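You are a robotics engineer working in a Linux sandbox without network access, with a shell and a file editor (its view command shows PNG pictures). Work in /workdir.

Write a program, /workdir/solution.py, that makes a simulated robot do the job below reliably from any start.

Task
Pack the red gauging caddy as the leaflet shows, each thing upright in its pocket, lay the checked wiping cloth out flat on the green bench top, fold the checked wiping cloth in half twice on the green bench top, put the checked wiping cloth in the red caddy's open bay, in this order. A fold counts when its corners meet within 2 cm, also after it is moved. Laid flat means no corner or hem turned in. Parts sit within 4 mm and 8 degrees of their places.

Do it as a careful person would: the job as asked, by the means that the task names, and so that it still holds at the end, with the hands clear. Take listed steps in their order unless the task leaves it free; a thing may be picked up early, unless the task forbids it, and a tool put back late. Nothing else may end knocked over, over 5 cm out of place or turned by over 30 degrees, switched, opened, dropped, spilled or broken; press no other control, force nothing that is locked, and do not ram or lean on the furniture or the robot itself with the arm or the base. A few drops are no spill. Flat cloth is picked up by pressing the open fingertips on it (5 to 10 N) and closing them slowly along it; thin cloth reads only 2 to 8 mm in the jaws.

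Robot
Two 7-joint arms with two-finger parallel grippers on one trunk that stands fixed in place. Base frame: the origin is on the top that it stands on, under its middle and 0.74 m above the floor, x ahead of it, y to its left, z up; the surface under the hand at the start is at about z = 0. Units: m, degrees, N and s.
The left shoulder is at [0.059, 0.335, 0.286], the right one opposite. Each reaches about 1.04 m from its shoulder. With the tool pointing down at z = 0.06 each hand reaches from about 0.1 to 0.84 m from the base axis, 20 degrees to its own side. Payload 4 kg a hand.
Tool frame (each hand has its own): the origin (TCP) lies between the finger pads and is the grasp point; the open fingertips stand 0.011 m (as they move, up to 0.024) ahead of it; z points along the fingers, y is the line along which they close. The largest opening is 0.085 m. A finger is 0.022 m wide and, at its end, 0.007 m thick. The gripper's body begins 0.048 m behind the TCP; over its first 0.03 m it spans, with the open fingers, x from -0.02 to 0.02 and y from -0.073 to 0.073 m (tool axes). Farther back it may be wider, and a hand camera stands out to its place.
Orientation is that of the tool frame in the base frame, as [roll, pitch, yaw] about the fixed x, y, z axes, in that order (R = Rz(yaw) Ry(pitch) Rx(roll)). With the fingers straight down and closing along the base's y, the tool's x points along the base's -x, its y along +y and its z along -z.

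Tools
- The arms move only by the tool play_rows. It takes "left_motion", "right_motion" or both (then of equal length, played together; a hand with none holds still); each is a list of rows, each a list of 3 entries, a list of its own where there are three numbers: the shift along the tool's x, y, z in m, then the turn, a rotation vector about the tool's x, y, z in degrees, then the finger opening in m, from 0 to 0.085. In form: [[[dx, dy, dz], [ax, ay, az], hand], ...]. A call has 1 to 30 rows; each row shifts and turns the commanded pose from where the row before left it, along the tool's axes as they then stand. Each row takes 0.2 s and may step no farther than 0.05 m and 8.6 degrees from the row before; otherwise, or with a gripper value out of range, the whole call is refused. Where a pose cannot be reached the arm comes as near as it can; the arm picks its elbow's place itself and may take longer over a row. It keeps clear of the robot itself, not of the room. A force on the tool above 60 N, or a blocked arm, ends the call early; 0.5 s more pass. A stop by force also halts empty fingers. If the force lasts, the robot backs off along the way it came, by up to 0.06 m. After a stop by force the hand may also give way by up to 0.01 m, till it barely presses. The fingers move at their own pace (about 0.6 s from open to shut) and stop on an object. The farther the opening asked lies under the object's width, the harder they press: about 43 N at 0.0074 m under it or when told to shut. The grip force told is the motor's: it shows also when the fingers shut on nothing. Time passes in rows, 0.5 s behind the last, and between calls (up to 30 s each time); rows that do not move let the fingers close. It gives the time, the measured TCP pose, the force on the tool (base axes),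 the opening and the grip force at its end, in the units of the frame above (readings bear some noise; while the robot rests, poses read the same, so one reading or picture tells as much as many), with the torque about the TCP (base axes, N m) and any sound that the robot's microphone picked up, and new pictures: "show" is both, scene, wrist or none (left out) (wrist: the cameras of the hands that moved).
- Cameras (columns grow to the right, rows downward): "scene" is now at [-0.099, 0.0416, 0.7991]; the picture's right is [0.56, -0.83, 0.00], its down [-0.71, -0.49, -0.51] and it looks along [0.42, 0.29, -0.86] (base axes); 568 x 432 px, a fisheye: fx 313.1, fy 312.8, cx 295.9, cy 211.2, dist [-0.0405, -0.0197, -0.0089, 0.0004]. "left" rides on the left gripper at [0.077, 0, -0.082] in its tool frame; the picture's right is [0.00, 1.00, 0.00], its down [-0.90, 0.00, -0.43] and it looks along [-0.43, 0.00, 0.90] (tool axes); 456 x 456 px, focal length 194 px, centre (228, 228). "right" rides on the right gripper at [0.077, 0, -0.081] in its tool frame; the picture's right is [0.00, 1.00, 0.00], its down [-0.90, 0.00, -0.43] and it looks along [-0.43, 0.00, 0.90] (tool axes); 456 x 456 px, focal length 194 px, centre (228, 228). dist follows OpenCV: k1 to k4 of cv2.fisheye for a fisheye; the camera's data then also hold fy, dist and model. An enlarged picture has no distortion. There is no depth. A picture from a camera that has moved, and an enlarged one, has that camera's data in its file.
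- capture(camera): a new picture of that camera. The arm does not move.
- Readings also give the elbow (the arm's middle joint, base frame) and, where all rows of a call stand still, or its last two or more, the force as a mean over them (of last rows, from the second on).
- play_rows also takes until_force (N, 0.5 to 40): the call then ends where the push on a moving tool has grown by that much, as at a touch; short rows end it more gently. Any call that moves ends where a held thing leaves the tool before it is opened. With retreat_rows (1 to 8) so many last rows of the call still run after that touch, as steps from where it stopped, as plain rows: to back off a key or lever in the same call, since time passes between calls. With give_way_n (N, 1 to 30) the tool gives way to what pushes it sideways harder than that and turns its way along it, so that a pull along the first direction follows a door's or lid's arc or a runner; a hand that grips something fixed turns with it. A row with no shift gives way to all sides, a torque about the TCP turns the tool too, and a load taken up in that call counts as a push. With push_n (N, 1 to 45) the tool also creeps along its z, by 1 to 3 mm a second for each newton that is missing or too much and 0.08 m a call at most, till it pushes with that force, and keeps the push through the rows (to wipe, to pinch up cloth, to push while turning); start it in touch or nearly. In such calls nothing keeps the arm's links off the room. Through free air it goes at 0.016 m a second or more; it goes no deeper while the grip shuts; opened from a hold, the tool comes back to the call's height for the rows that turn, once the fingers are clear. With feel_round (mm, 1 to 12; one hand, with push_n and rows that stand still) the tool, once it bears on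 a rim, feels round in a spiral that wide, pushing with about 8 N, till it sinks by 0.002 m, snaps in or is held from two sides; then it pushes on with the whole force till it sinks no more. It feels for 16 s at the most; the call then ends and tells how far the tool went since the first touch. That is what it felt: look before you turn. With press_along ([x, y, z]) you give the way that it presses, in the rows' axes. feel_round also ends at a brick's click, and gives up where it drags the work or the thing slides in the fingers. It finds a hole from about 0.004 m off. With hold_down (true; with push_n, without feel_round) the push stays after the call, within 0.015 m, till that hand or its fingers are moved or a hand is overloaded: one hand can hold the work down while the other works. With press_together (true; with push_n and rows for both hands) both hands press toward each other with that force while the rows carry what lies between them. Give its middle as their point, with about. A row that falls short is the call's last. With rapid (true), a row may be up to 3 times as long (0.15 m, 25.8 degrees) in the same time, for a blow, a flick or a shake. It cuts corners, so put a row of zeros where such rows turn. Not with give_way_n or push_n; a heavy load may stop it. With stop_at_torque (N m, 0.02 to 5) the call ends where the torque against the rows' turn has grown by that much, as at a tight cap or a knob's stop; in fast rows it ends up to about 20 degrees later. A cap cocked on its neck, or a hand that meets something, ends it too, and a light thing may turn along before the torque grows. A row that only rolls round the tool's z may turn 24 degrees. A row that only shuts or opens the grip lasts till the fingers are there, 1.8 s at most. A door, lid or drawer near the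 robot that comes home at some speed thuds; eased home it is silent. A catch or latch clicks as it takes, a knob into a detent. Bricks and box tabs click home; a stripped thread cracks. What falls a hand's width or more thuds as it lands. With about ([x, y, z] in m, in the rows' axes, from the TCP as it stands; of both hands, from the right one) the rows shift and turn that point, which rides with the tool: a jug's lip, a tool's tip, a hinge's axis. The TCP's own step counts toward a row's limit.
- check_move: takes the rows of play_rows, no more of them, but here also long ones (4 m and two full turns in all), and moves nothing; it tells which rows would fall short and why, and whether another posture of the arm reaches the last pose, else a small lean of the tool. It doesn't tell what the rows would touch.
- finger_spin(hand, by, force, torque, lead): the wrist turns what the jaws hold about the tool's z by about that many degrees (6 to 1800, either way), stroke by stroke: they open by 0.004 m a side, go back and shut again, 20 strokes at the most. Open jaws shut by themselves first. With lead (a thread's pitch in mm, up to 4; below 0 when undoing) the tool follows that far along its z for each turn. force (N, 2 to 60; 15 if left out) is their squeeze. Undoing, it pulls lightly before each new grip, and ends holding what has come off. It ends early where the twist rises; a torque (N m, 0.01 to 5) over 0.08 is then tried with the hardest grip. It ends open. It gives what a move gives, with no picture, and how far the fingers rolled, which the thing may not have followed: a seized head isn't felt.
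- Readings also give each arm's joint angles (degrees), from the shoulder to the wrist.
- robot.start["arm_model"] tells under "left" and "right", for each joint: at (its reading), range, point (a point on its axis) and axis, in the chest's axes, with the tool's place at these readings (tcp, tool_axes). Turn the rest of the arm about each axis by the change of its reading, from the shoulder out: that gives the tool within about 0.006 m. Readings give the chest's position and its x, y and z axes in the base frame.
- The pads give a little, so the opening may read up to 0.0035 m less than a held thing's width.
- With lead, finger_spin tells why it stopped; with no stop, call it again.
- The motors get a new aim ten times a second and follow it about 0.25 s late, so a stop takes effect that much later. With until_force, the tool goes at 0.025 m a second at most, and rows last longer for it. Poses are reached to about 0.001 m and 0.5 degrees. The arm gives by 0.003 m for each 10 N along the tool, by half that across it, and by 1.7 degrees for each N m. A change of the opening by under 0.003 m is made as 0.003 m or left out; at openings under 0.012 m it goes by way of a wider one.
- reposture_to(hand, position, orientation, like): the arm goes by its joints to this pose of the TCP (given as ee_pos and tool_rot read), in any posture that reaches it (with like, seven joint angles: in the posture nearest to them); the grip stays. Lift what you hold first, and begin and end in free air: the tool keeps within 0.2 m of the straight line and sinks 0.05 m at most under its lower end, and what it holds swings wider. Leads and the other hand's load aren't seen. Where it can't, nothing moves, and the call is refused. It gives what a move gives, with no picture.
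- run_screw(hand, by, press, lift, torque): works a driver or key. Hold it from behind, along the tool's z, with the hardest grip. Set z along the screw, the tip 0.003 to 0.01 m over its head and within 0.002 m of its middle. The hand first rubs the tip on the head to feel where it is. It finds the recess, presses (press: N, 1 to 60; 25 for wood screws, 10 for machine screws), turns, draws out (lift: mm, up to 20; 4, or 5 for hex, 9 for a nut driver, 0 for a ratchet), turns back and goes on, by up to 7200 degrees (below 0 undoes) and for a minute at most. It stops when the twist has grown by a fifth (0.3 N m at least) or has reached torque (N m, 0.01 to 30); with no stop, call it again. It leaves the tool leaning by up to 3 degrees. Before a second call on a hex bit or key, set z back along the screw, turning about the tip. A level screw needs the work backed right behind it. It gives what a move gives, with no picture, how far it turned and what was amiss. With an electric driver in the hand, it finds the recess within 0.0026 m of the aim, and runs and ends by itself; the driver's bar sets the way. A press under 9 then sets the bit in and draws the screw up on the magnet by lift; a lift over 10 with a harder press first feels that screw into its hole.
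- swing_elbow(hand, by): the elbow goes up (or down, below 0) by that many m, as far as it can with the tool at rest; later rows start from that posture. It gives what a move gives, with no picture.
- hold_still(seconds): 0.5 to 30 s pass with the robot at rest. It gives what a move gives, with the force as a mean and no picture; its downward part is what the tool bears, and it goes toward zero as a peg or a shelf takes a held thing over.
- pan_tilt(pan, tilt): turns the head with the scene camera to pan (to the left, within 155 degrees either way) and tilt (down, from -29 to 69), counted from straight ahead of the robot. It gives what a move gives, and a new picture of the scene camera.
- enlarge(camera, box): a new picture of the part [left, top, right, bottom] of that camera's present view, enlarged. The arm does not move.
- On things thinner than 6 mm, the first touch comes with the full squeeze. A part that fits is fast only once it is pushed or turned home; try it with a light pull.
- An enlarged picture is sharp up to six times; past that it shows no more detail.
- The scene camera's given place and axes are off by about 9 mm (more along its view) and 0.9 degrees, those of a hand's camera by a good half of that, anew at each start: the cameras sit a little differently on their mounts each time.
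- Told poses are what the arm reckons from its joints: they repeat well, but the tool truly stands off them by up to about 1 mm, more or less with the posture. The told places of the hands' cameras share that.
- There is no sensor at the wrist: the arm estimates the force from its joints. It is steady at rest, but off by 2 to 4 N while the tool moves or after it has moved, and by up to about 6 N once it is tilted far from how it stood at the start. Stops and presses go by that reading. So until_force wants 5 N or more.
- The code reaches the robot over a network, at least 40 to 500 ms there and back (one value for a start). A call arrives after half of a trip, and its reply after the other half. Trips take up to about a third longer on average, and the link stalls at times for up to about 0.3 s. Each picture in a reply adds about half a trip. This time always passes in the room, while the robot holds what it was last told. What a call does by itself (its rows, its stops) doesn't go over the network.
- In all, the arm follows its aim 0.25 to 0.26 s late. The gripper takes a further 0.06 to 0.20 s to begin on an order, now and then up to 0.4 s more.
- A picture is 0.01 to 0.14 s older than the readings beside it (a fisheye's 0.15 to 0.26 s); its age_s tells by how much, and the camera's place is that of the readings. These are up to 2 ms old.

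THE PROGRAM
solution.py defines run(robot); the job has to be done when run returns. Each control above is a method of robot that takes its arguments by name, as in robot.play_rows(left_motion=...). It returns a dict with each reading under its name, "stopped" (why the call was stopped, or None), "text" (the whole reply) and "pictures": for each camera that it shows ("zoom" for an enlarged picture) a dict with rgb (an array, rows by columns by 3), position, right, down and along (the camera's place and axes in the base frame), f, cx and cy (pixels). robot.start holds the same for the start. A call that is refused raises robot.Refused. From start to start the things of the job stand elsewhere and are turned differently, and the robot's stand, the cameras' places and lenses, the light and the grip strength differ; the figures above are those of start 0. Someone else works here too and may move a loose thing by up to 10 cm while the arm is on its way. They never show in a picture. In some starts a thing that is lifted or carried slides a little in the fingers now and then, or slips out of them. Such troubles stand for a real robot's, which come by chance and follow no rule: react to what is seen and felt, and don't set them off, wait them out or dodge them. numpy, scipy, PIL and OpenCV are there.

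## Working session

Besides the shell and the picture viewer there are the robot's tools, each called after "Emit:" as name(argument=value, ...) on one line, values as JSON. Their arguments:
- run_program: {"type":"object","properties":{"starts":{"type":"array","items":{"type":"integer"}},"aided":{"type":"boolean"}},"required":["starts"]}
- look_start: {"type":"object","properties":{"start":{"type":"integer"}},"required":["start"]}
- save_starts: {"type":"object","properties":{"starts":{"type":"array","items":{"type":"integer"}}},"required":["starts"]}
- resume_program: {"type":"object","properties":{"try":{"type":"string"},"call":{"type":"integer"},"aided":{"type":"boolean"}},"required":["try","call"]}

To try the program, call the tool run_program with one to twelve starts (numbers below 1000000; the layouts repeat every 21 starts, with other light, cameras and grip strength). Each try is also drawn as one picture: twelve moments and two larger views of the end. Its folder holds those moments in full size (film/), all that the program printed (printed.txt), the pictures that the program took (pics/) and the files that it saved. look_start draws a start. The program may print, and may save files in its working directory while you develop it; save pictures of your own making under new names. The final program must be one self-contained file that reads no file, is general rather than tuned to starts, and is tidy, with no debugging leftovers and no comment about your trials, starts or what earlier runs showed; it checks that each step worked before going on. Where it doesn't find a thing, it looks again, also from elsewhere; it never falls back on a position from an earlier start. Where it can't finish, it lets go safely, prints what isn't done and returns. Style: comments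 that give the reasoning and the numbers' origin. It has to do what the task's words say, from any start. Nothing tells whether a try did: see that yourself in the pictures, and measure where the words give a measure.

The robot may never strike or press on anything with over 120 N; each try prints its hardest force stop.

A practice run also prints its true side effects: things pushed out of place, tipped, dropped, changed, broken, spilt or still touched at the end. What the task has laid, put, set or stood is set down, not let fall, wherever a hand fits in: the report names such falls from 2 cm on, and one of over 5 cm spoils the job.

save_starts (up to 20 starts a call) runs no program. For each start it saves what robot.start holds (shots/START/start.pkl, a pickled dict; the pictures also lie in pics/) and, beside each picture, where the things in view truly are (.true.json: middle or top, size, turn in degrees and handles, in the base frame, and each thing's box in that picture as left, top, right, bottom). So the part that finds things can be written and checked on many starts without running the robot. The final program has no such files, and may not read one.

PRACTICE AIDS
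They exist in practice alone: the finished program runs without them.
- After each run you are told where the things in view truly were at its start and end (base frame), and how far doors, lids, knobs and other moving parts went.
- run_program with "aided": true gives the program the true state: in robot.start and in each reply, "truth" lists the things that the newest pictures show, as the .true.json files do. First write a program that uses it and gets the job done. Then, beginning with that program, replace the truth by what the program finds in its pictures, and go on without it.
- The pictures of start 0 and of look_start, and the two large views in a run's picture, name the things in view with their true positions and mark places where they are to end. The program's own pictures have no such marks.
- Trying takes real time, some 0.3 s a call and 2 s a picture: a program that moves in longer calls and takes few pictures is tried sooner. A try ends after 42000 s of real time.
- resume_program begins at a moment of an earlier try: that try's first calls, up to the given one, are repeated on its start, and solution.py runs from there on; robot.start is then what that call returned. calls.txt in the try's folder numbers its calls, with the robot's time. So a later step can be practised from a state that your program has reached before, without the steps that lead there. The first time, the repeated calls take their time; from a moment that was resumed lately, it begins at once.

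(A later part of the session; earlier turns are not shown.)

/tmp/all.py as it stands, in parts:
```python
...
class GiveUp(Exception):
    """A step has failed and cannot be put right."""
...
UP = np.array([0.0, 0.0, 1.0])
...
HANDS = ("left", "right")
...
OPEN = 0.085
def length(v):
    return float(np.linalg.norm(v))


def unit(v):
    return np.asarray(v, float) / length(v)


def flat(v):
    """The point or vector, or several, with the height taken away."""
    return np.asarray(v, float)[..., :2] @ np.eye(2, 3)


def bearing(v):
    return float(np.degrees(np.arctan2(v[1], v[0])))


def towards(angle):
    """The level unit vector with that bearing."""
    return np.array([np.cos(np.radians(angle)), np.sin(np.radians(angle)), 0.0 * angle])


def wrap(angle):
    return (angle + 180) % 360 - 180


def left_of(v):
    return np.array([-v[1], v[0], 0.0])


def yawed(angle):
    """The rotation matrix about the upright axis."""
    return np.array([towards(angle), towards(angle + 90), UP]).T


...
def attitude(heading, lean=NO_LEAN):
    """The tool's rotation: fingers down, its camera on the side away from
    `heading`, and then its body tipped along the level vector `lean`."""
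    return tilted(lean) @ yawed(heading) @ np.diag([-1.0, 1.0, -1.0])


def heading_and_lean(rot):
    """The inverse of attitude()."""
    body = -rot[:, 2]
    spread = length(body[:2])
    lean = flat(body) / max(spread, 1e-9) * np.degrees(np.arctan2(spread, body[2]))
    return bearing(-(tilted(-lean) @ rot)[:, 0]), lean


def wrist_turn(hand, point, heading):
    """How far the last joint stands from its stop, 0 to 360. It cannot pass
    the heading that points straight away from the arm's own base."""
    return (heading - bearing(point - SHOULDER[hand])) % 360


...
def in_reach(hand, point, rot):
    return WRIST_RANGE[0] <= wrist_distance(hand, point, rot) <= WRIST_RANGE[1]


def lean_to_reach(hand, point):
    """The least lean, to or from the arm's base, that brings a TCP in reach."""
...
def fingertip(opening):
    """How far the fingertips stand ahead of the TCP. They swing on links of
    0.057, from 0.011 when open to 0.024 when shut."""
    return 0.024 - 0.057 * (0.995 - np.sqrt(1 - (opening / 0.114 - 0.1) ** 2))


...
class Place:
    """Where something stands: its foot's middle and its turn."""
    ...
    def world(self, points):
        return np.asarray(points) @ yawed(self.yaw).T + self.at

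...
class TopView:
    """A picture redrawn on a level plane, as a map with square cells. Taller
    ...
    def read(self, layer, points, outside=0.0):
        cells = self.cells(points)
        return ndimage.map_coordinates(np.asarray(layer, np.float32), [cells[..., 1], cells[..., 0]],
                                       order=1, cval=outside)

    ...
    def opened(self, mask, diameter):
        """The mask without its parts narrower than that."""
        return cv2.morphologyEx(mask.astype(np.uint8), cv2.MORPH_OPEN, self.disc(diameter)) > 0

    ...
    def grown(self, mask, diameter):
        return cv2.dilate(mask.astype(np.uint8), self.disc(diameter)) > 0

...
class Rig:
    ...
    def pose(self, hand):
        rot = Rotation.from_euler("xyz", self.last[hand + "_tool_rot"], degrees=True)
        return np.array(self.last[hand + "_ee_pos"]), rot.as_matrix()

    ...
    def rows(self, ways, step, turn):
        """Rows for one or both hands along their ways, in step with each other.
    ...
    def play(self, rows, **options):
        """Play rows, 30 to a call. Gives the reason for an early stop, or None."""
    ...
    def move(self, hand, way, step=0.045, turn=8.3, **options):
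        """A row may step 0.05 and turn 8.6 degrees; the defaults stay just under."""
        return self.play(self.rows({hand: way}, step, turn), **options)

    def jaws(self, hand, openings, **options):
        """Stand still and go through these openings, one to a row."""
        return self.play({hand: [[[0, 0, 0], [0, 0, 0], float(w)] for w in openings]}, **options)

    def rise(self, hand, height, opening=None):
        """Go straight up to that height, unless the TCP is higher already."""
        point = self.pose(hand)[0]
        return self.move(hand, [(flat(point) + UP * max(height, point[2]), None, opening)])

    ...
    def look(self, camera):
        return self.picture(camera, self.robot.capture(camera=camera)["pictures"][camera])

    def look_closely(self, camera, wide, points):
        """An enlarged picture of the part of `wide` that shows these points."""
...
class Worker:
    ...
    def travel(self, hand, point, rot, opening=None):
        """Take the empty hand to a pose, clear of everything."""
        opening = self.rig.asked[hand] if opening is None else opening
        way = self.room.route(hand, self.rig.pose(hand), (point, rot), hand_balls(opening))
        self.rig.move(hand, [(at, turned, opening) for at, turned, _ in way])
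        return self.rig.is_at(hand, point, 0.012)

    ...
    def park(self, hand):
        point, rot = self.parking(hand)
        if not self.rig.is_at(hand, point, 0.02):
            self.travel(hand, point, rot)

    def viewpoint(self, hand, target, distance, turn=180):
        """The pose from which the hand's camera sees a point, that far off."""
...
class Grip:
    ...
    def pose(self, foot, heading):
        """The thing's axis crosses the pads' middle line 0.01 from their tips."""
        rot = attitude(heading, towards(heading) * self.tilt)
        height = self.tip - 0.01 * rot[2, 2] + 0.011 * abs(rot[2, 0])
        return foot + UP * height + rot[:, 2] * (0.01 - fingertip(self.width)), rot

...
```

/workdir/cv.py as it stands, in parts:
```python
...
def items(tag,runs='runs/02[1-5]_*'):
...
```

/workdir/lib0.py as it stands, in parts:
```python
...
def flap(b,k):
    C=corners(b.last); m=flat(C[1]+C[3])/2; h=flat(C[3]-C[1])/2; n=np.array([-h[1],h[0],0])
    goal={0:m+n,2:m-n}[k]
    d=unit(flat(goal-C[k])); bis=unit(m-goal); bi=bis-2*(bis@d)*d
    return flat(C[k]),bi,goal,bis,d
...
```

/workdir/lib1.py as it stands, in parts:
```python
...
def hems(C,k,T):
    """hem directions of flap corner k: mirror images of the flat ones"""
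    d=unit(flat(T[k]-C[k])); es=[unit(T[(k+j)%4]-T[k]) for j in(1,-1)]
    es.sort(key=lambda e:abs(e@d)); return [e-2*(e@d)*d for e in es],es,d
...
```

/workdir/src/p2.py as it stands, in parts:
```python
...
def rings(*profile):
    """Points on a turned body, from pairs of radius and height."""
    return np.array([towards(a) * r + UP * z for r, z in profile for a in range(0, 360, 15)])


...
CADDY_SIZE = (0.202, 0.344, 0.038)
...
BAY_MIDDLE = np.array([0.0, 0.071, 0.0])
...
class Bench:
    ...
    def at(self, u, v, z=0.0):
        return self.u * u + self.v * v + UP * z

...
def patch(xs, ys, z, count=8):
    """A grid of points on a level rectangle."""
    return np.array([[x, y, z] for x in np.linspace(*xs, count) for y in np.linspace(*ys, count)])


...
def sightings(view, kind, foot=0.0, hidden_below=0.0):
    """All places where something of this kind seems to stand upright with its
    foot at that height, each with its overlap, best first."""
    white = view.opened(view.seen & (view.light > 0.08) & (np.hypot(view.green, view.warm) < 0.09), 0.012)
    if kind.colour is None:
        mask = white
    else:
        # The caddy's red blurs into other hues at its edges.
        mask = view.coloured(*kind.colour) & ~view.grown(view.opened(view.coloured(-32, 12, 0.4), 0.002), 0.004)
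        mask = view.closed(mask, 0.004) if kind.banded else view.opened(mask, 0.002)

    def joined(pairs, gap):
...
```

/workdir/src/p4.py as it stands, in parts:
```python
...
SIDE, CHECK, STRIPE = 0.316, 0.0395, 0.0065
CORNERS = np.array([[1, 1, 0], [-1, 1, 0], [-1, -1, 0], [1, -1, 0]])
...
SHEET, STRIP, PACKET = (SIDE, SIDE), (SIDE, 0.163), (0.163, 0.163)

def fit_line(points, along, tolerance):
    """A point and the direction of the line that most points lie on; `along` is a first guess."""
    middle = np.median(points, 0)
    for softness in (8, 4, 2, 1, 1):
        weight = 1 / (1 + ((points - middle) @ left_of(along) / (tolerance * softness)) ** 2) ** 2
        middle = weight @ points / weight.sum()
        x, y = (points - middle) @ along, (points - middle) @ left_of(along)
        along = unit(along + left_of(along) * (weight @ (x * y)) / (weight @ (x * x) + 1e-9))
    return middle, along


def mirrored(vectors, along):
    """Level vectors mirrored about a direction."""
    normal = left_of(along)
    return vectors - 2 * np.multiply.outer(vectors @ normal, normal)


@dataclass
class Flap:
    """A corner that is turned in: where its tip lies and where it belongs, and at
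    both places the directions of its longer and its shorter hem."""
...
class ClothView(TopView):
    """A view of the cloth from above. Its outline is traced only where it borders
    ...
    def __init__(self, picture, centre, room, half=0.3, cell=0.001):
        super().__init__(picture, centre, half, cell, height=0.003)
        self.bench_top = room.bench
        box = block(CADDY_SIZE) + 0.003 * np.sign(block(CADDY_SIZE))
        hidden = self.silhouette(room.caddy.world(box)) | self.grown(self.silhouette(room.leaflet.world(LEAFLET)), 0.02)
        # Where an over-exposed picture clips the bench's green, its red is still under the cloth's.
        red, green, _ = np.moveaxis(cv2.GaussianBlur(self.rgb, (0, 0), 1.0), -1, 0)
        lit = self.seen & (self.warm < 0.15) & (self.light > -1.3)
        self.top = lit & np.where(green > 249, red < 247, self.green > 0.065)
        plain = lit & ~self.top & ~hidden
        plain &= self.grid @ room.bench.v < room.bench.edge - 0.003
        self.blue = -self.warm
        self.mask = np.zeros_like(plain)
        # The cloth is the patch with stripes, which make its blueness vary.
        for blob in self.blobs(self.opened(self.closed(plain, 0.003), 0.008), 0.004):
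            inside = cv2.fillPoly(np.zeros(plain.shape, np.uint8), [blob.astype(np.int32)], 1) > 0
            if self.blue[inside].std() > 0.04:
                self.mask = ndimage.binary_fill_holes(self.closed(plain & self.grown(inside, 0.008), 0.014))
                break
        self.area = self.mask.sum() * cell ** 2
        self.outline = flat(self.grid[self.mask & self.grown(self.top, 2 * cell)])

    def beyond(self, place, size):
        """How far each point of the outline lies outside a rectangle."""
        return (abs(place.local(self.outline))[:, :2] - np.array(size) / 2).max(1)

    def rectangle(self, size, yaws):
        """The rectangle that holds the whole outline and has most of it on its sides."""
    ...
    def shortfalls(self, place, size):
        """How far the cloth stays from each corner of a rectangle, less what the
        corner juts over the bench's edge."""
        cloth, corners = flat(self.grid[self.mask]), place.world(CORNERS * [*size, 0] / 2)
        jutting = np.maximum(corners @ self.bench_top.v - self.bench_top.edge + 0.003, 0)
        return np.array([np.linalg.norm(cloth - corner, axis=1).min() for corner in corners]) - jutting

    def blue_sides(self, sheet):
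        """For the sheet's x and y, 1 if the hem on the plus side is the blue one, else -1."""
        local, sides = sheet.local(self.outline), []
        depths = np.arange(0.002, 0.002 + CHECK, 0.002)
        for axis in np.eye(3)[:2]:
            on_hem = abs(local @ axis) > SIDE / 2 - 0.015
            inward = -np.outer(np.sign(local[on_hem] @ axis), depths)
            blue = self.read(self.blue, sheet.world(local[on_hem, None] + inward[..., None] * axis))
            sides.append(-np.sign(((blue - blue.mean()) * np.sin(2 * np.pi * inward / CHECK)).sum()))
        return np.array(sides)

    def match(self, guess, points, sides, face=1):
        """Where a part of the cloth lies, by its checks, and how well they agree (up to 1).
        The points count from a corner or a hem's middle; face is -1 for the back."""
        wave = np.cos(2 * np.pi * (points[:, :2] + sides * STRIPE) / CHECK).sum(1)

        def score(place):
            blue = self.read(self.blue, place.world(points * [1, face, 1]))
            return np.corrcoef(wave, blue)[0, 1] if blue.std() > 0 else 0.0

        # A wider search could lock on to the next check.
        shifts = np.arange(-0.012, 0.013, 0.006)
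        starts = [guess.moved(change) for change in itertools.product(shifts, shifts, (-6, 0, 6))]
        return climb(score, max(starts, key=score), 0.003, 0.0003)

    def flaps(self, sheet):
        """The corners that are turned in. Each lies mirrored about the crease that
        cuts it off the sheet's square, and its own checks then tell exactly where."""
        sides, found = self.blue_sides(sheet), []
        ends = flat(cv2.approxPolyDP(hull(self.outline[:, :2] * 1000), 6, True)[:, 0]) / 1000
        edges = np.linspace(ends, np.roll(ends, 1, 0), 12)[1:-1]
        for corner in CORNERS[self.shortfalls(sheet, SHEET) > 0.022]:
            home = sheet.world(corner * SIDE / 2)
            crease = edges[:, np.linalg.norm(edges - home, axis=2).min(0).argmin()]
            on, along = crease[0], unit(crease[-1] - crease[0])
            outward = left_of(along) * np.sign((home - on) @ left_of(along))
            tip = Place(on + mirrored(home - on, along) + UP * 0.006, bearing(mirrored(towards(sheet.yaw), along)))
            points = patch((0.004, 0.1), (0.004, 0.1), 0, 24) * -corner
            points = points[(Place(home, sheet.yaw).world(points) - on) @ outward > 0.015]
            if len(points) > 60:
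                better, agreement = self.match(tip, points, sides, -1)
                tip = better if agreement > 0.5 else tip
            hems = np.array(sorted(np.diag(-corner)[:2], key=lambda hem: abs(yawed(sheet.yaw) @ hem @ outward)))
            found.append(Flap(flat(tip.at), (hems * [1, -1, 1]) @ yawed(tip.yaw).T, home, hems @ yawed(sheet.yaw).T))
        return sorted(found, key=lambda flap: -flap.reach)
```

View /tmp/a.png

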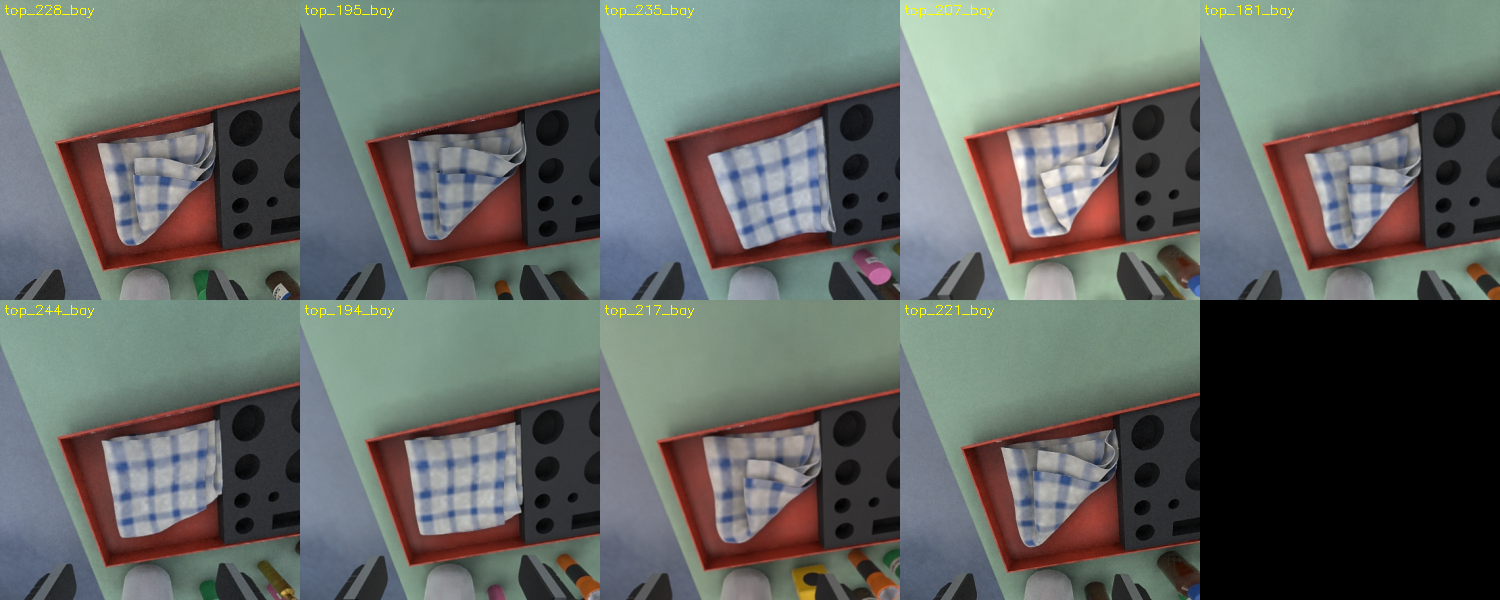

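```bash
cd /workdir; python - <<'E'
s=open('src/p4.py').read()
a=s.index('def fit_line'); b=s.index('def mirrored')
s=s[:a]+s[b:]
s=s.replace('''    def beyond(self''','''    def bench_edge(self):
        """Where the green ends toward the free edge, in this view, or None."""
        bench, steps = self.bench_top, np.arange(-0.03, 0.03, self.cell)
        middle = self.grid.mean((0, 1)) @ bench.u
        lines = np.array([bench.at(middle + u, bench.edge) + np.outer(steps, bench.v)
                          for u in np.arange(-0.2, 0.2, 0.005)])
        green = self.read(self.top, lines)
        clean = (self.read(self.seen, lines).min(1) > 0.5) & (green[:, :8].min(1) > 0.5) & (green[:, -8:].max(1) < 0.5)
        return bench.edge + steps[0] + np.median(green[clean].sum(1) - 0.5) * self.cell if clean.sum() > 10 else None

    def beyond(self''')
s=s.replace("        self.outline = flat(self.grid[self.mask & self.grown(self.top, 2 * cell)])\n","        self.outline = flat(self.grid[self.mask & self.grown(self.top, 2 * cell)])\n        self.middle = flat(self.grid[self.mask].mean(0)) if self.area else None\n")
s=s.replace("            sides.append(-np.sign(((blue - blue.mean()) * np.sin(2 * np.pi * inward / CHECK)).sum()))","            sides.append(1 if (blue * np.sin(2 * np.pi * inward / CHECK)).sum() < 0 else -1)")
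s=s.replace("depths = np.arange(0.002, 0.002 + CHECK, 0.002)","depths = 0.002 + np.arange(20) * CHECK / 20")
s=s.replace('''    def blue_sides(''','''    def fills(self, place, size):
        """Whether the cloth has this rectangle's shape, to within the 0.02 that a fold allows."""
        return self.shortfalls(place, size).max() < 0.022 and np.percentile(self.beyond(place, size), 98) < 0.012

    def blue_sides(''')
open('src/p4.py','w').write(s)
s=open('src/p2.py').read()
s=s.replace("white = view.opened(view.seen & (view.light > 0.08) & (np.hypot(view.green, view.warm) < 0.09), 0.012)","white = (view.light > 0.08) & (np.hypot(view.green, view.warm) < 0.09) | (view.rgb.min(-1) > 248)\n    white = view.opened(view.seen & white, 0.012)")
open('src/p2.py','w').write(s)
E
cat > src/p5.py <<'E'


# ---------------------------------------------------------------- laying the cloth flat

def fingers_at(point, rot, opening=0.0):
    """The TCP that puts the fingertips at a point, their lower edge at its height.
    They are 0.022 wide."""
    return point - rot[:, 2] * fingertip(opening) + UP * 0.011 * abs(rot[2, 0])


def heading_across(point, line, wish=180):
    """The left hand's heading with the jaws closing along a line; of the two,
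    the one whose last joint stands nearer to `wish`."""
    return min((bearing(line) - 90, bearing(line) + 90), key=lambda h: abs(wrist_turn("left", point, h) - wish))


ONE_RIDGE = (0.0012, 0.0045)  # what the jaws read on one pinched-up layer


class Spreader(Worker):
    """Finds the cloth and lays it flat, with the left hand: the right one reaches
    only the cloth's nearest hem."""

    def spot_at(self, beyond, inside, height=0.0):
        """A point that far beyond the caddy and that far inside the bench's free edge."""
        bench = self.room.bench
        return bench.at(self.room.caddy.at @ bench.u + CADDY_SIZE[0] / 2 + beyond, bench.edge - inside, height)

    def look_down(self, centre, turn=0):
        """A view from 0.4 above. The picture's short way lies along the bench, and
        its free part's middle is 0.043 beside the camera's aim."""
        rig, heading = self.rig, self.room.bench.yaw + 195 + turn
        turn = wrist_turn("left", centre, heading)
        self.travel("left", *self.viewpoint("left", centre + towards(heading) * 0.043, 0.4, turn), OPEN)
        return ClothView(rig.look_closely("left", rig.look("left"), centre + rings((0.24, 0))), centre, self.room)

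    def see_cloth(self, centre):
        """A view with the cloth in its middle. Where it is not near the expected
        place, the hand turns, and then searches the bench's free side."""
        places = [centre, centre] + [self.spot_at(beyond, 0.2) for beyond in (0.2, 0.4, -0.45)]
        for centre, turn in zip(places, (0, -40, 0, 0, 0)):
            view = self.look_down(centre, turn)
            if view.area and length(view.middle - centre) > 0.05:
                view = self.look_down(view.middle)
            if len(view.outline) > 200:
                edge = view.bench_edge()
                self.room.bench.edge = self.room.bench.edge if edge is None else edge
                return view
        raise GiveUp("the cloth was not found")

    def land(self, hand, point, rot, opening):
        """Set the open fingertips down on the cloth until they bear with 5 N."""
        self.travel(hand, fingers_at(flat(point) + UP * 0.05, rot, opening), rot, opening)
        self.rig.move(hand, [(fingers_at(flat(point) + UP * 0.009, rot, opening), rot, None)])
        self.rig.move(hand, [(fingers_at(flat(point) - UP * 0.006, rot, opening), rot, None)], until_force=5.0)

    def pinch(self, hand, point, rot, opening):
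        """Press the fingertips on the cloth and shut them slowly; gives what they read."""
        self.land(hand, point, rot, opening)
        self.rig.jaws(hand, [opening, *np.arange(opening, 0.011, -0.009), 0], push_n=6,
                      press_along=(rot.T @ -UP).tolist())
        return self.rig.width(hand)

    def unpinch(self, hand):
        """Cloth clings to jaws that open by less than 0.035."""
        self.rig.jaws(hand, [0.04] * 3)
        self.rig.move(hand, [(self.rig.pose(hand)[0] + UP * 0.05, None, None)], step=0.015)

    def slide(self, point, line, legs, opening=OPEN):
        """Press both fingertips on the cloth, along a line, and take it through
        legs of a place and a turn. It clings to the pads more than to the bench."""
        heading = heading_across(point, line, 180 - legs[-1][1] / 2)
        self.land("left", point, attitude(heading), opening)
        height = self.rig.pose("left")[0][2]
        self.rig.move("left", [(flat(place) + UP * height, attitude(heading + turn), None) for place, turn in legs],
                      step=0.01, turn=5, push_n=7)
        self.rig.rise("left", height + 0.055)

    def smooth(self, point, outward):
        """One fingertip pins the cloth while the other wipes outward as the jaws open."""
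        rig = self.rig
        rot = attitude(heading_across(point, outward, wrist_turn("left", point, heading_and_lean(rig.pose("left")[1])[0])))
        self.land("left", point + outward * 0.006, rot, 0.012)
        level = rig.pose("left")[0][2] - fingertip(0.012)
        way = [(flat(point) + outward * opening / 2 + UP * (level + fingertip(opening)), rot, opening)
               for opening in np.linspace(0.012, 0.07, 9)[1:]]
        rig.move("left", way + way[-1:], push_n=5)
        rig.rise("left", way[-1][0][2] + 0.04)

    def turn_back(self, flap, attempt):
        """Pinch a large flap up by its tip and lay it back where it belongs. So near
        the tip, with one finger just off its long hem, the layer under it stays."""
        rig = self.rig
        along, across, opening = ((0.012, 0.014, 0.032), (0.012, 0.012, 0.03), (0.014, 0.016, 0.036))[attempt % 3]
        (long, short), (home_long, home_short) = flap.hems, flap.home_hems
        point = flap.tip + long * along + short * across
        turn = wrap(bearing(home_long) - bearing(long))
        heading = heading_across(point, short, 180 - turn / 2)
        self.pinch("left", point, attitude(heading), opening)
        rig.move("left", [(point + UP * 0.06 + unit(flap.home - flap.tip) * 0.012 + long * 0.005, None, None)], step=0.02)
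        if not ONE_RIDGE[0] < rig.width("left") < ONE_RIDGE[1]:
            rig.move("left", [(point + UP * 0.03, None, None)], step=0.02)
            return self.unpinch("left")
        # A low arc, with the long hem a little slack, that ends 0.03 too far across
        # it: a taut or upright hem would stay turned in as a narrow strip.
        goal = flap.home + home_long * (along + 0.006) + home_short * (across + opening / 2 - 0.03)
        way = []
        for share in np.linspace(0.2, 1, 9):
            gone = (1 - np.cos(np.pi * share)) / 2
            height = 0.325 * length(flap.home - point) * abs(np.sin(np.pi * share)) ** 0.8 + 0.002 + 0.006 * gone
            rot = attitude(heading + turn * share)
            way.append((fingers_at(point + (goal - point) * gone + UP * height, rot), rot, None))
        rig.move("left", way, step=0.02)
        self.unpinch("left")
        self.smooth(goal + home_short * 0.04, -home_short)

    def brush_out(self, flap, attempt):
        """Brush a small flap open with the shut fingers, which pass just over the flat
        cloth, from on the flap; or else lower, and from behind its tip."""
        outward = unit(flap.home - flap.tip)
        start, height = flap.tip - outward * 0.015, 0.0055
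        if attempt == 0:
            start, height = flap.tip + unit(flap.hems.sum(0)) * 0.02 + outward * max(0, flap.reach / 2 - 0.065), 0.008
        rot = attitude(heading_across(start, outward))
        begin, end = (fingers_at(point + UP * height, rot) for point in (start, flap.home + outward * 0.012))
        self.travel("left", begin + UP * 0.04, rot, 0.0)
        self.rig.move("left", [(begin, rot, None)])
        self.rig.move("left", [(end, rot, None), (end + UP * 0.04, rot, None)], step=0.015)

    def spread(self):
        """Open the turned-in corners, the largest first, at a spot with room all round."""
        spot, yaw = self.spot_at(0.234, 0.185), self.room.bench.yaw + 22
        centre, pinched, brushed, pointed = spot, 0, 0, None
        for _ in range(12):
            view = self.see_cloth(centre)
            sheet = view.sheet()
            flaps, centre = view.flaps(sheet), sheet.at
            if not flaps:
                break
            large = flaps[0].reach > 0.19
            if length(sheet.at - spot) > (0.02 if large else 0.07) or large and abs(yaw - sheet.yaw) > 6:
                # The fingers press along the diagonal without flaps. The cloth lags in a turn.
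                lag = np.clip(0.4 * (yaw - sheet.yaw), -6, 6)
                line = left_of(unit(flaps[0].home - sheet.at))
                self.slide(sheet.at, line, [(spot, (yaw - sheet.yaw + lag) * large)])
                centre = spot
            elif large:
                self.turn_back(flaps[0], pinched)
                pinched, pointed = pinched + 1, flaps[0].home + flaps[0].home_hems[0] * SIDE
            else:
                self.brush_out(flaps[0], brushed)
                brushed += 1
        else:
            raise GiveUp("the cloth does not lie flat")
        if pointed is not None:
            # The crease has left wrinkles at its pointed end; a short tow draws them out.
            corner = min(sheet.world(CORNERS * SIDE / 2), key=lambda corner: length(corner - pointed))
            outward = unit(corner - sheet.at)
            self.slide(corner - outward * 0.056, left_of(outward), [(corner - outward * 0.031, 0)], 0.04)
            view = self.see_cloth(sheet.at)
        return view
E
cat > src/p6.py <<'E'


# ---------------------------------------------------------------- folding and stowing

# The first fold: the pinches' way as pairs of how far they are across the bench
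# and how high. The cloth hangs free from 0.155 on.
HANGING = ((-0.01, 0.04), (-0.06, 0.11), (-0.11, 0.155), (-0.135, 0.155))
LAYING = ((-0.13, 0.14), (-0.09, 0.12), (-0.04, 0.08), (0.01, 0.035), (0.03, 0.008))
MID_SHIFT = {"left": -0.002, "right": -0.002}
# Lifting a gripped edge off the bench: its way inward, its height, and the tool's
# pitch. The tool stands up early, so that the edge's free ends drape backward.
PAGE_RISE = ((0.005, 0.016, 45), (0.02, 0.03, 85), (0.045, 0.045, 115), (0.08, 0.072, 122), (0.108, 0.1, 120))
HANG_RISE = ((0.002, 0.018, 45), (0.01, 0.038, 80), (0.028, 0.06, 90), (0.055, 0.087, 90), (0.09, 0.112, 90),
             (0.115, 0.16, 90), (0.1, 0.22, 90))
# Into the bay: how far the fingertips are toward its outer wall from its middle, and how high.
STOWING = ((0.174, 0.22), (0.164, 0.185), (0.104, 0.165), (0.044, 0.125), (-0.008, 0.07), (-0.052, 0.016))
PAGE_GRIP, PAGE_TWIST, STOW_GRIP = 0.05, 15, 0.025


class Folder(Spreader):
    """Folds the flat cloth twice and lays it in the bay."""

    def place_sheet(self, view):
        """Slide the flat cloth until the right hand reaches the middle of its near hem.
        The fingers lead by 0.07: a flat cloth that is turned on the spot rucks up."""
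        bench, goal = self.room.bench, self.spot_at(0.073, 0.211)
        for _ in range(5):
            sheet = view.sheet()
            if not view.fills(sheet, SHEET):
                raise GiveUp("the cloth does not lie flat")
            turn = np.clip(sheet.yaw - bench.yaw, 3, 20) + bench.yaw - sheet.yaw
            shift = goal + towards(sheet.yaw + turn) * SIDE / 2 - sheet.at
            if abs(shift @ bench.u) < 0.008 and abs(shift @ bench.v) < 0.014 and abs(turn) < 5:
                return view, sheet
            lead = unit(shift) * 0.07
            self.slide(sheet.at + lead, left_of(lead), [(sheet.at + shift + yawed(turn) @ lead, 1.6 * turn)])
            view = self.see_cloth(sheet.at + shift)
        raise GiveUp("the cloth could not be slid within reach of both hands")

    def pinch_hem(self, hand, sheet, sides, rot):
        """Pinch up the middle of the far hem (left hand) or the near one (right).
        The hand's own camera finds that middle by the checks, to about 0.001."""
        rig, end = self.rig, 1 if hand == "left" else -1
        middle = Place(sheet.world([end * SIDE / 2, 0, 0.002]), sheet.yaw)
        self.travel(hand, fingers_at(middle.at, rot) - rot[:, 2] * 0.12, rot, OPEN)
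        checks = patch((-0.004 * end, -0.055 * end), (-CHECK, CHECK), 0, 20)
        view = TopView(rig.look_closely(hand, rig.look(hand), middle.world(checks * 1.3)), middle.at, 0.1, 0.0005)
        better, agreement = match_checks(view, middle, checks, sides)
        middle = better if agreement > 0.5 else middle
        point = flat(middle.world([-0.0125 if hand == "left" else 0.0205, MID_SHIFT[hand], 0]))
        return point, self.pinch(hand, point, rot, 0.038)

    def hem_attitudes(self, yaw, lean):
        """Both hands lean toward the robot, to reach; their cameras are on the far side."""
        return [attitude(yaw + 180, -towards(yaw) * angle) for angle in (18, lean)]

    def fold_once(self, view):
        """Pinch the middles of two opposite hems, lift until the halves hang side by
        side, and lay them down sideways. They then match by their own weight."""
        rig, bench = self.rig, self.room.bench
        for _ in range(4):
            view, sheet = self.place_sheet(view)
            near = sheet.world([0.02 - SIDE / 2, 0, 0])
            lean = next((angle for angle in range(38, 48) for rot in self.hem_attitudes(sheet.yaw, angle)[1:]
                         if in_reach("right", fingers_at(near, rot), rot)), 48)
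            left_rot, right_rot = self.hem_attitudes(sheet.yaw, lean)
            sides = view.blue_sides(sheet)
            far, width = self.pinch_hem("left", sheet, sides, left_rot)
            pinches = {"left": far}
            if 0.0021 < width < 0.0055:
                self.raise_right_elbow(fingers_at(near, right_rot) - right_rot[:, 2] * 0.28, right_rot)
                near, width = self.pinch_hem("right", sheet, sides, right_rot)
                pinches["right"] = near
                if 0.0017 < width < 0.0045:
                    break
            for hand in pinches:
                self.unpinch(hand)
            self.park("right")
            for hand, point in pinches.items():
                inward, across = unit(sheet.at - point), towards(sheet.yaw + 90)
                self.smooth(point + inward * 0.01 - across * 0.035, across)
            view = self.see_cloth(sheet.at)
        else:
            raise GiveUp("the cloth could not be pinched for its first fold")
        span, yaw = length(far - near) - 0.002, bearing(far - near)
        spot, spot_yaw = self.spot_at(0.084, 0.214), bench.yaw + 10

        def go(stations, step, opening=0.0):
            ways = {hand: [] for hand in HANDS}
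            for (across, height), share in stations:
                point = near + (spot - near) * share + towards(spot_yaw + 90) * across + UP * height
                heading = yaw + (spot_yaw - yaw) * share
                rots = self.hem_attitudes(heading, lean + (44 - lean) * share)
                for hand, rot, out in zip(HANDS, rots, (span, 0)):
                    ways[hand].append((fingers_at(point + towards(heading) * out, rot), rot, opening))
            rig.play(rig.rows(ways, step, 8))

        go(zip(HANGING, (0, 0.5, 1, 1)), 0.02)
        go([(station, 1) for station in LAYING], 0.012)
        go([(LAYING[-1], 1)] * 4 + [((LAYING[-1][0], 0.06), 1)], 0.02, 0.04)
        self.park("right")
        return self.see_cloth(Place(spot, spot_yaw).world([0.14, LAYING[-1][0] - 0.08, 0])), spot_yaw

    def raise_right_elbow(self, point, rot):
        """Leaning that far, the right arm reaches on only with its elbow up and inward."""
        self.travel("right", point, rot, OPEN)
        try:
            self.rig.last = self.rig.robot.reposture_to(
                hand="right", position=point.tolist(), like=[65, 40, 25, 85, -30, 35, 13],
                orientation=Rotation.from_matrix(rot).as_euler("xyz", degrees=True).tolist())
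        except self.rig.robot.Refused:
            pass

    def slide_to_edge(self, view, size, yaw, goal, along):
        """Slide and turn the folded cloth, which lies at about that yaw, to a place
        at the bench's edge. It turns while it is still 0.05 inside."""
        bench = self.room.bench
        for attempt in range(5):
            place = view.rectangle(size, yaw + np.arange(-15, 16, 3))
            if not view.fills(place, size):
                raise GiveUp("the cloth's fold is not neat")
            turn, shift = wrap(goal.yaw - place.yaw), goal.at - place.at
            if abs(turn) < 5 and abs(shift @ bench.v) < 0.004 and abs(shift @ bench.u) < 0.02:
                return place
            turn += np.clip(turn / 2, -3, 3)
            legs = [(goal.at - bench.v * 0.05 + bench.u * 0.025 * (size == STRIP), turn)] * (abs(turn) > 20)
            self.slide(place.at, towards(place.yaw + along), legs + [(goal.at, turn)])
            view, yaw = self.see_cloth(goal.at), goal.yaw
        raise GiveUp("the cloth could not be slid to the bench's edge")

    def grip_overhang(self, point, inward, pitch, opening):
        """Take all layers by their faces where they jut over the bench's edge, with the
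        tool nearly level. Gives the tool's heading, or None if it holds nothing."""
        rig, heading = self.rig, heading_across(point, inward)
        rot = attitude(heading, inward * (pitch - 90))
        grip = fingers_at(point, rot)
        outside = grip - inward * 0.035
        self.travel("left", outside + UP * 0.1, rot, opening)
        rig.move("left", [(outside + UP * height, rot, None) for height in (0.05, 0, -0.004)])
        rig.move("left", [(grip - UP * 0.004, rot, None)], step=0.02)
        rig.move("left", [(grip - UP * 0.002, rot, 0.04), (grip, rot, 0.02)] + [(grip, rot, 0.0)] * 4)
        if 0.001 < rig.width("left") < 0.015:
            return heading
        rig.move("left", [(grip, rot, opening)] * 3 + [(outside, rot, None), (outside + UP * 0.1, rot, None)], step=0.02)
        return None

    def fold_again(self, view, yaw):
        """Slide the strip's far end over the bench's edge, take it there, and turn it
        like a page until its corners lie on those of the other end."""
        rig, bench = self.rig, self.room.bench
        # 0.034 of overhang stands out stiffly; from 0.04 on it droops.
        goal = Place(self.spot_at(0.179, SIDE / 2 - 0.034), bench.yaw + 90)
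        for _ in range(3):
            strip = self.slide_to_edge(view, STRIP, yaw, goal, 0)
            inward, spine = -towards(strip.yaw), towards(strip.yaw + 90)
            lying = strip.world([0.002 - SIDE / 2, 0.004 - STRIP[1] / 2 + PAGE_GRIP, 0])
            start = lying + inward * (bench.edge + 0.005 - lying @ bench.v) / (inward @ bench.v)
            heading = self.grip_overhang(start + UP * 0.002, inward, 15, 0.06)
            if heading is not None:
                break
            view, yaw = self.see_cloth(goal.at), goal.yaw
        else:
            raise GiveUp("the cloth could not be gripped for its second fold")
        # The jaws hold what lies beyond their tips, and that much they stop short.
        end = lying - spine * 0.003 - inward * (SIDE - length(start - lying) + 0.002)
        radius = length(end - start) / 2
        arc = [(radius * (1 + np.sin(angle)), 0.92 * radius * np.cos(angle) + 0.004 + 0.014 * np.sin(angle), 120)
               for angle in np.radians(np.arange(0, 91, 15))]
        way = []
        for gone, height, pitch in list(PAGE_RISE) + arc:
            # On the way the edge is twisted, so that its longer free part trails.
            twist = PAGE_TWIST * np.clip(min(gone / 0.03, (2 * radius - gone) / 0.08), 0, 1)
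            rot = attitude(heading + twist, inward * (pitch - 90))
            way.append((fingers_at(start + unit(end - start) * gone + UP * height, rot), rot, None))
        rig.move("left", way, step=0.015)
        point, rot = rig.pose("left")
        back = point - rot[:, 2] * 0.045
        rig.move("left", [(point, rot, 0.038)] * 3 + [(back, rot, None), (back + UP * 0.04, rot, None)], step=0.015)
        return self.see_cloth(strip.world([-SIDE / 4, 0, 0])), strip.yaw

    def stow(self, view, yaw):
        """Take the packet by its four long hems, so that its layers cannot shift, let
        it hang, and draw it in over the bay's outer wall, which keeps it flat."""
        rig, bench, caddy = self.rig, self.room.bench, self.room.caddy
        goal = Place(self.spot_at(0.154, PACKET[0] / 2 - 0.032), bench.yaw + 180)
        for _ in range(3):
            packet = self.slide_to_edge(view, PACKET, yaw, goal, 0)
            start = bench.at(packet.at @ bench.u + STOW_GRIP, bench.edge + 0.005)
            heading = self.grip_overhang(start + UP * 0.004, -bench.v, 12, 0.065)
            if heading is not None:
                break
            view, yaw = self.see_cloth(goal.at), goal.yaw
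        else:
            raise GiveUp("the folded cloth could not be gripped")
        way = []
        for gone, height, pitch in HANG_RISE:
            rot = attitude(heading, bench.v * (90 - pitch))
            way.append((fingers_at(start - bench.v * gone + UP * height, rot), rot, None))
        rig.move("left", way, step=0.015)
        bay, outward = caddy.world(BAY_MIDDLE), towards(caddy.yaw + 90)
        tips = [bay + bench.u * STOW_GRIP + outward * out + UP * height for out, height in STOWING]
        rots = [attitude(heading, lean_to_reach("left", tip + UP * fingertip(0))) for tip in tips]
        way = [(fingers_at(tip, rot), rot, None) for tip, rot in zip(tips, rots)]
        rig.move("left", [(way[0][0] + bench.u * 0.11 - outward * 0.03, rots[0], None)] + way[:2], step=0.025)
        rig.move("left", way[2:], step=0.013)
        # As the jaws open the hand gives way, so that the inner finger stays put.
        point, rot = rig.pose("left")
        free = point + UP * 0.003 + outward * 0.016
        rig.move("left", [(point + outward * 0.007, rot, 0.018)] + [(free, rot, 0.036)] * 3
                 + [(free + UP * 0.08, rot, None)], step=0.012)

    def is_stowed(self):
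        """Whether cloth covers a packet's worth of the bay's red floor, and none of its rim."""
        rig, caddy = self.rig, self.room.caddy
        bay = caddy.world(BAY_MIDDLE)
        self.travel("left", *self.viewpoint("left", bay, 0.33), OPEN)
        view = TopView(rig.look_closely("left", rig.look("left"), bay + rings((0.15, 0))), bay, 0.2, 0.001, 0.015)
        cloth = view.seen & (view.warm < 0.12) & (view.green > -0.08) & (view.green < 0.065) & (view.light > -0.8)
        floor = caddy.world(BAY_MIDDLE + patch((-0.095, 0.095), (-0.095, 0.095), 0.015, 40))
        rim = caddy.world(BAY_MIDDLE + np.vstack([patch((-0.1, 0.1), (0.1, 0.1), CADDY_SIZE[2], 20)]
                                                 + [patch((x, x), (-0.08, 0.1), CADDY_SIZE[2], 20) for x in (-0.1, 0.1)]))
        return view.read(cloth, floor).mean() * 0.19 ** 2 / (SIDE / 2) ** 2, view.read(cloth, rim).mean()
E
python - <<'E'
s=open('/workdir/src/p4.py').read()
a=s.index('    def match(self'); b=s.index('    def flaps(')
m=s[a:b]; s=s[:a]+s[b:]
m=''.join(l[4:] if l.startswith('    ') else l for l in m.splitlines(True)).replace('def match(self,','def match_checks(view,').replace('self.read(self.blue,','view.read(view.warm,').replace('return np.corrcoef(wave, blue)[0, 1] if blue.std()','return -np.corrcoef(wave, warm)[0, 1] if warm.std()').replace('blue = view','warm = view')
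s=s.replace('@dataclass\nclass Flap',m+'\n@dataclass\nclass Flap').replace('self.match(tip,','match_checks(self, tip,')
open('/workdir/src/p4.py','w').write(s)
E
sed -n 1,45p src/p4.py
```

```text
# ---------------------------------------------------------------- seeing the cloth

# The cloth is a square with eight checks to a side. Of two opposite hems one runs
# along the outer edge of a blue stripe, whose middle lies STRIPE from it.
SIDE, CHECK, STRIPE = 0.316, 0.0395, 0.0065
CORNERS = np.array([[1, 1, 0], [-1, 1, 0], [-1, -1, 0], [1, -1, 0]])
# Its outline when flat, folded once and folded twice.
SHEET, STRIP, PACKET = (SIDE, SIDE), (SIDE, 0.163), (0.163, 0.163)


def mirrored(vectors, along):
    """Level vectors mirrored about a direction."""
    normal = left_of(along)
    return vectors - 2 * np.multiply.outer(vectors @ normal, normal)


def match_checks(view, guess, points, sides, face=1):
    """Where a part of the cloth lies, by its checks, and how well they agree (up to 1).
    The points count from a corner or a hem's middle; face is -1 for the back."""
    wave = np.cos(2 * np.pi * (points[:, :2] + sides * STRIPE) / CHECK).sum(1)

    def score(place):
        warm = view.read(view.warm, place.world(points * [1, face, 1]))
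        return -np.corrcoef(wave, warm)[0, 1] if warm.std() > 0 else 0.0

    # A wider search could lock on to the next check.
    shifts = np.arange(-0.012, 0.013, 0.006)
    starts = [guess.moved(change) for change in itertools.product(shifts, shifts, (-6, 0, 6))]
    return climb(score, max(starts, key=score), 0.003, 0.0003)


@dataclass
class Flap:
    """A corner that is turned in: where its tip lies and where it belongs, and at
    both places the directions of its longer and its shorter hem."""
    tip: np.ndarray
    hems: np.ndarray
    home: np.ndarray
    home_hems: np.ndarray

    @property
    def reach(self):
        return length(self.home - self.tip)
```

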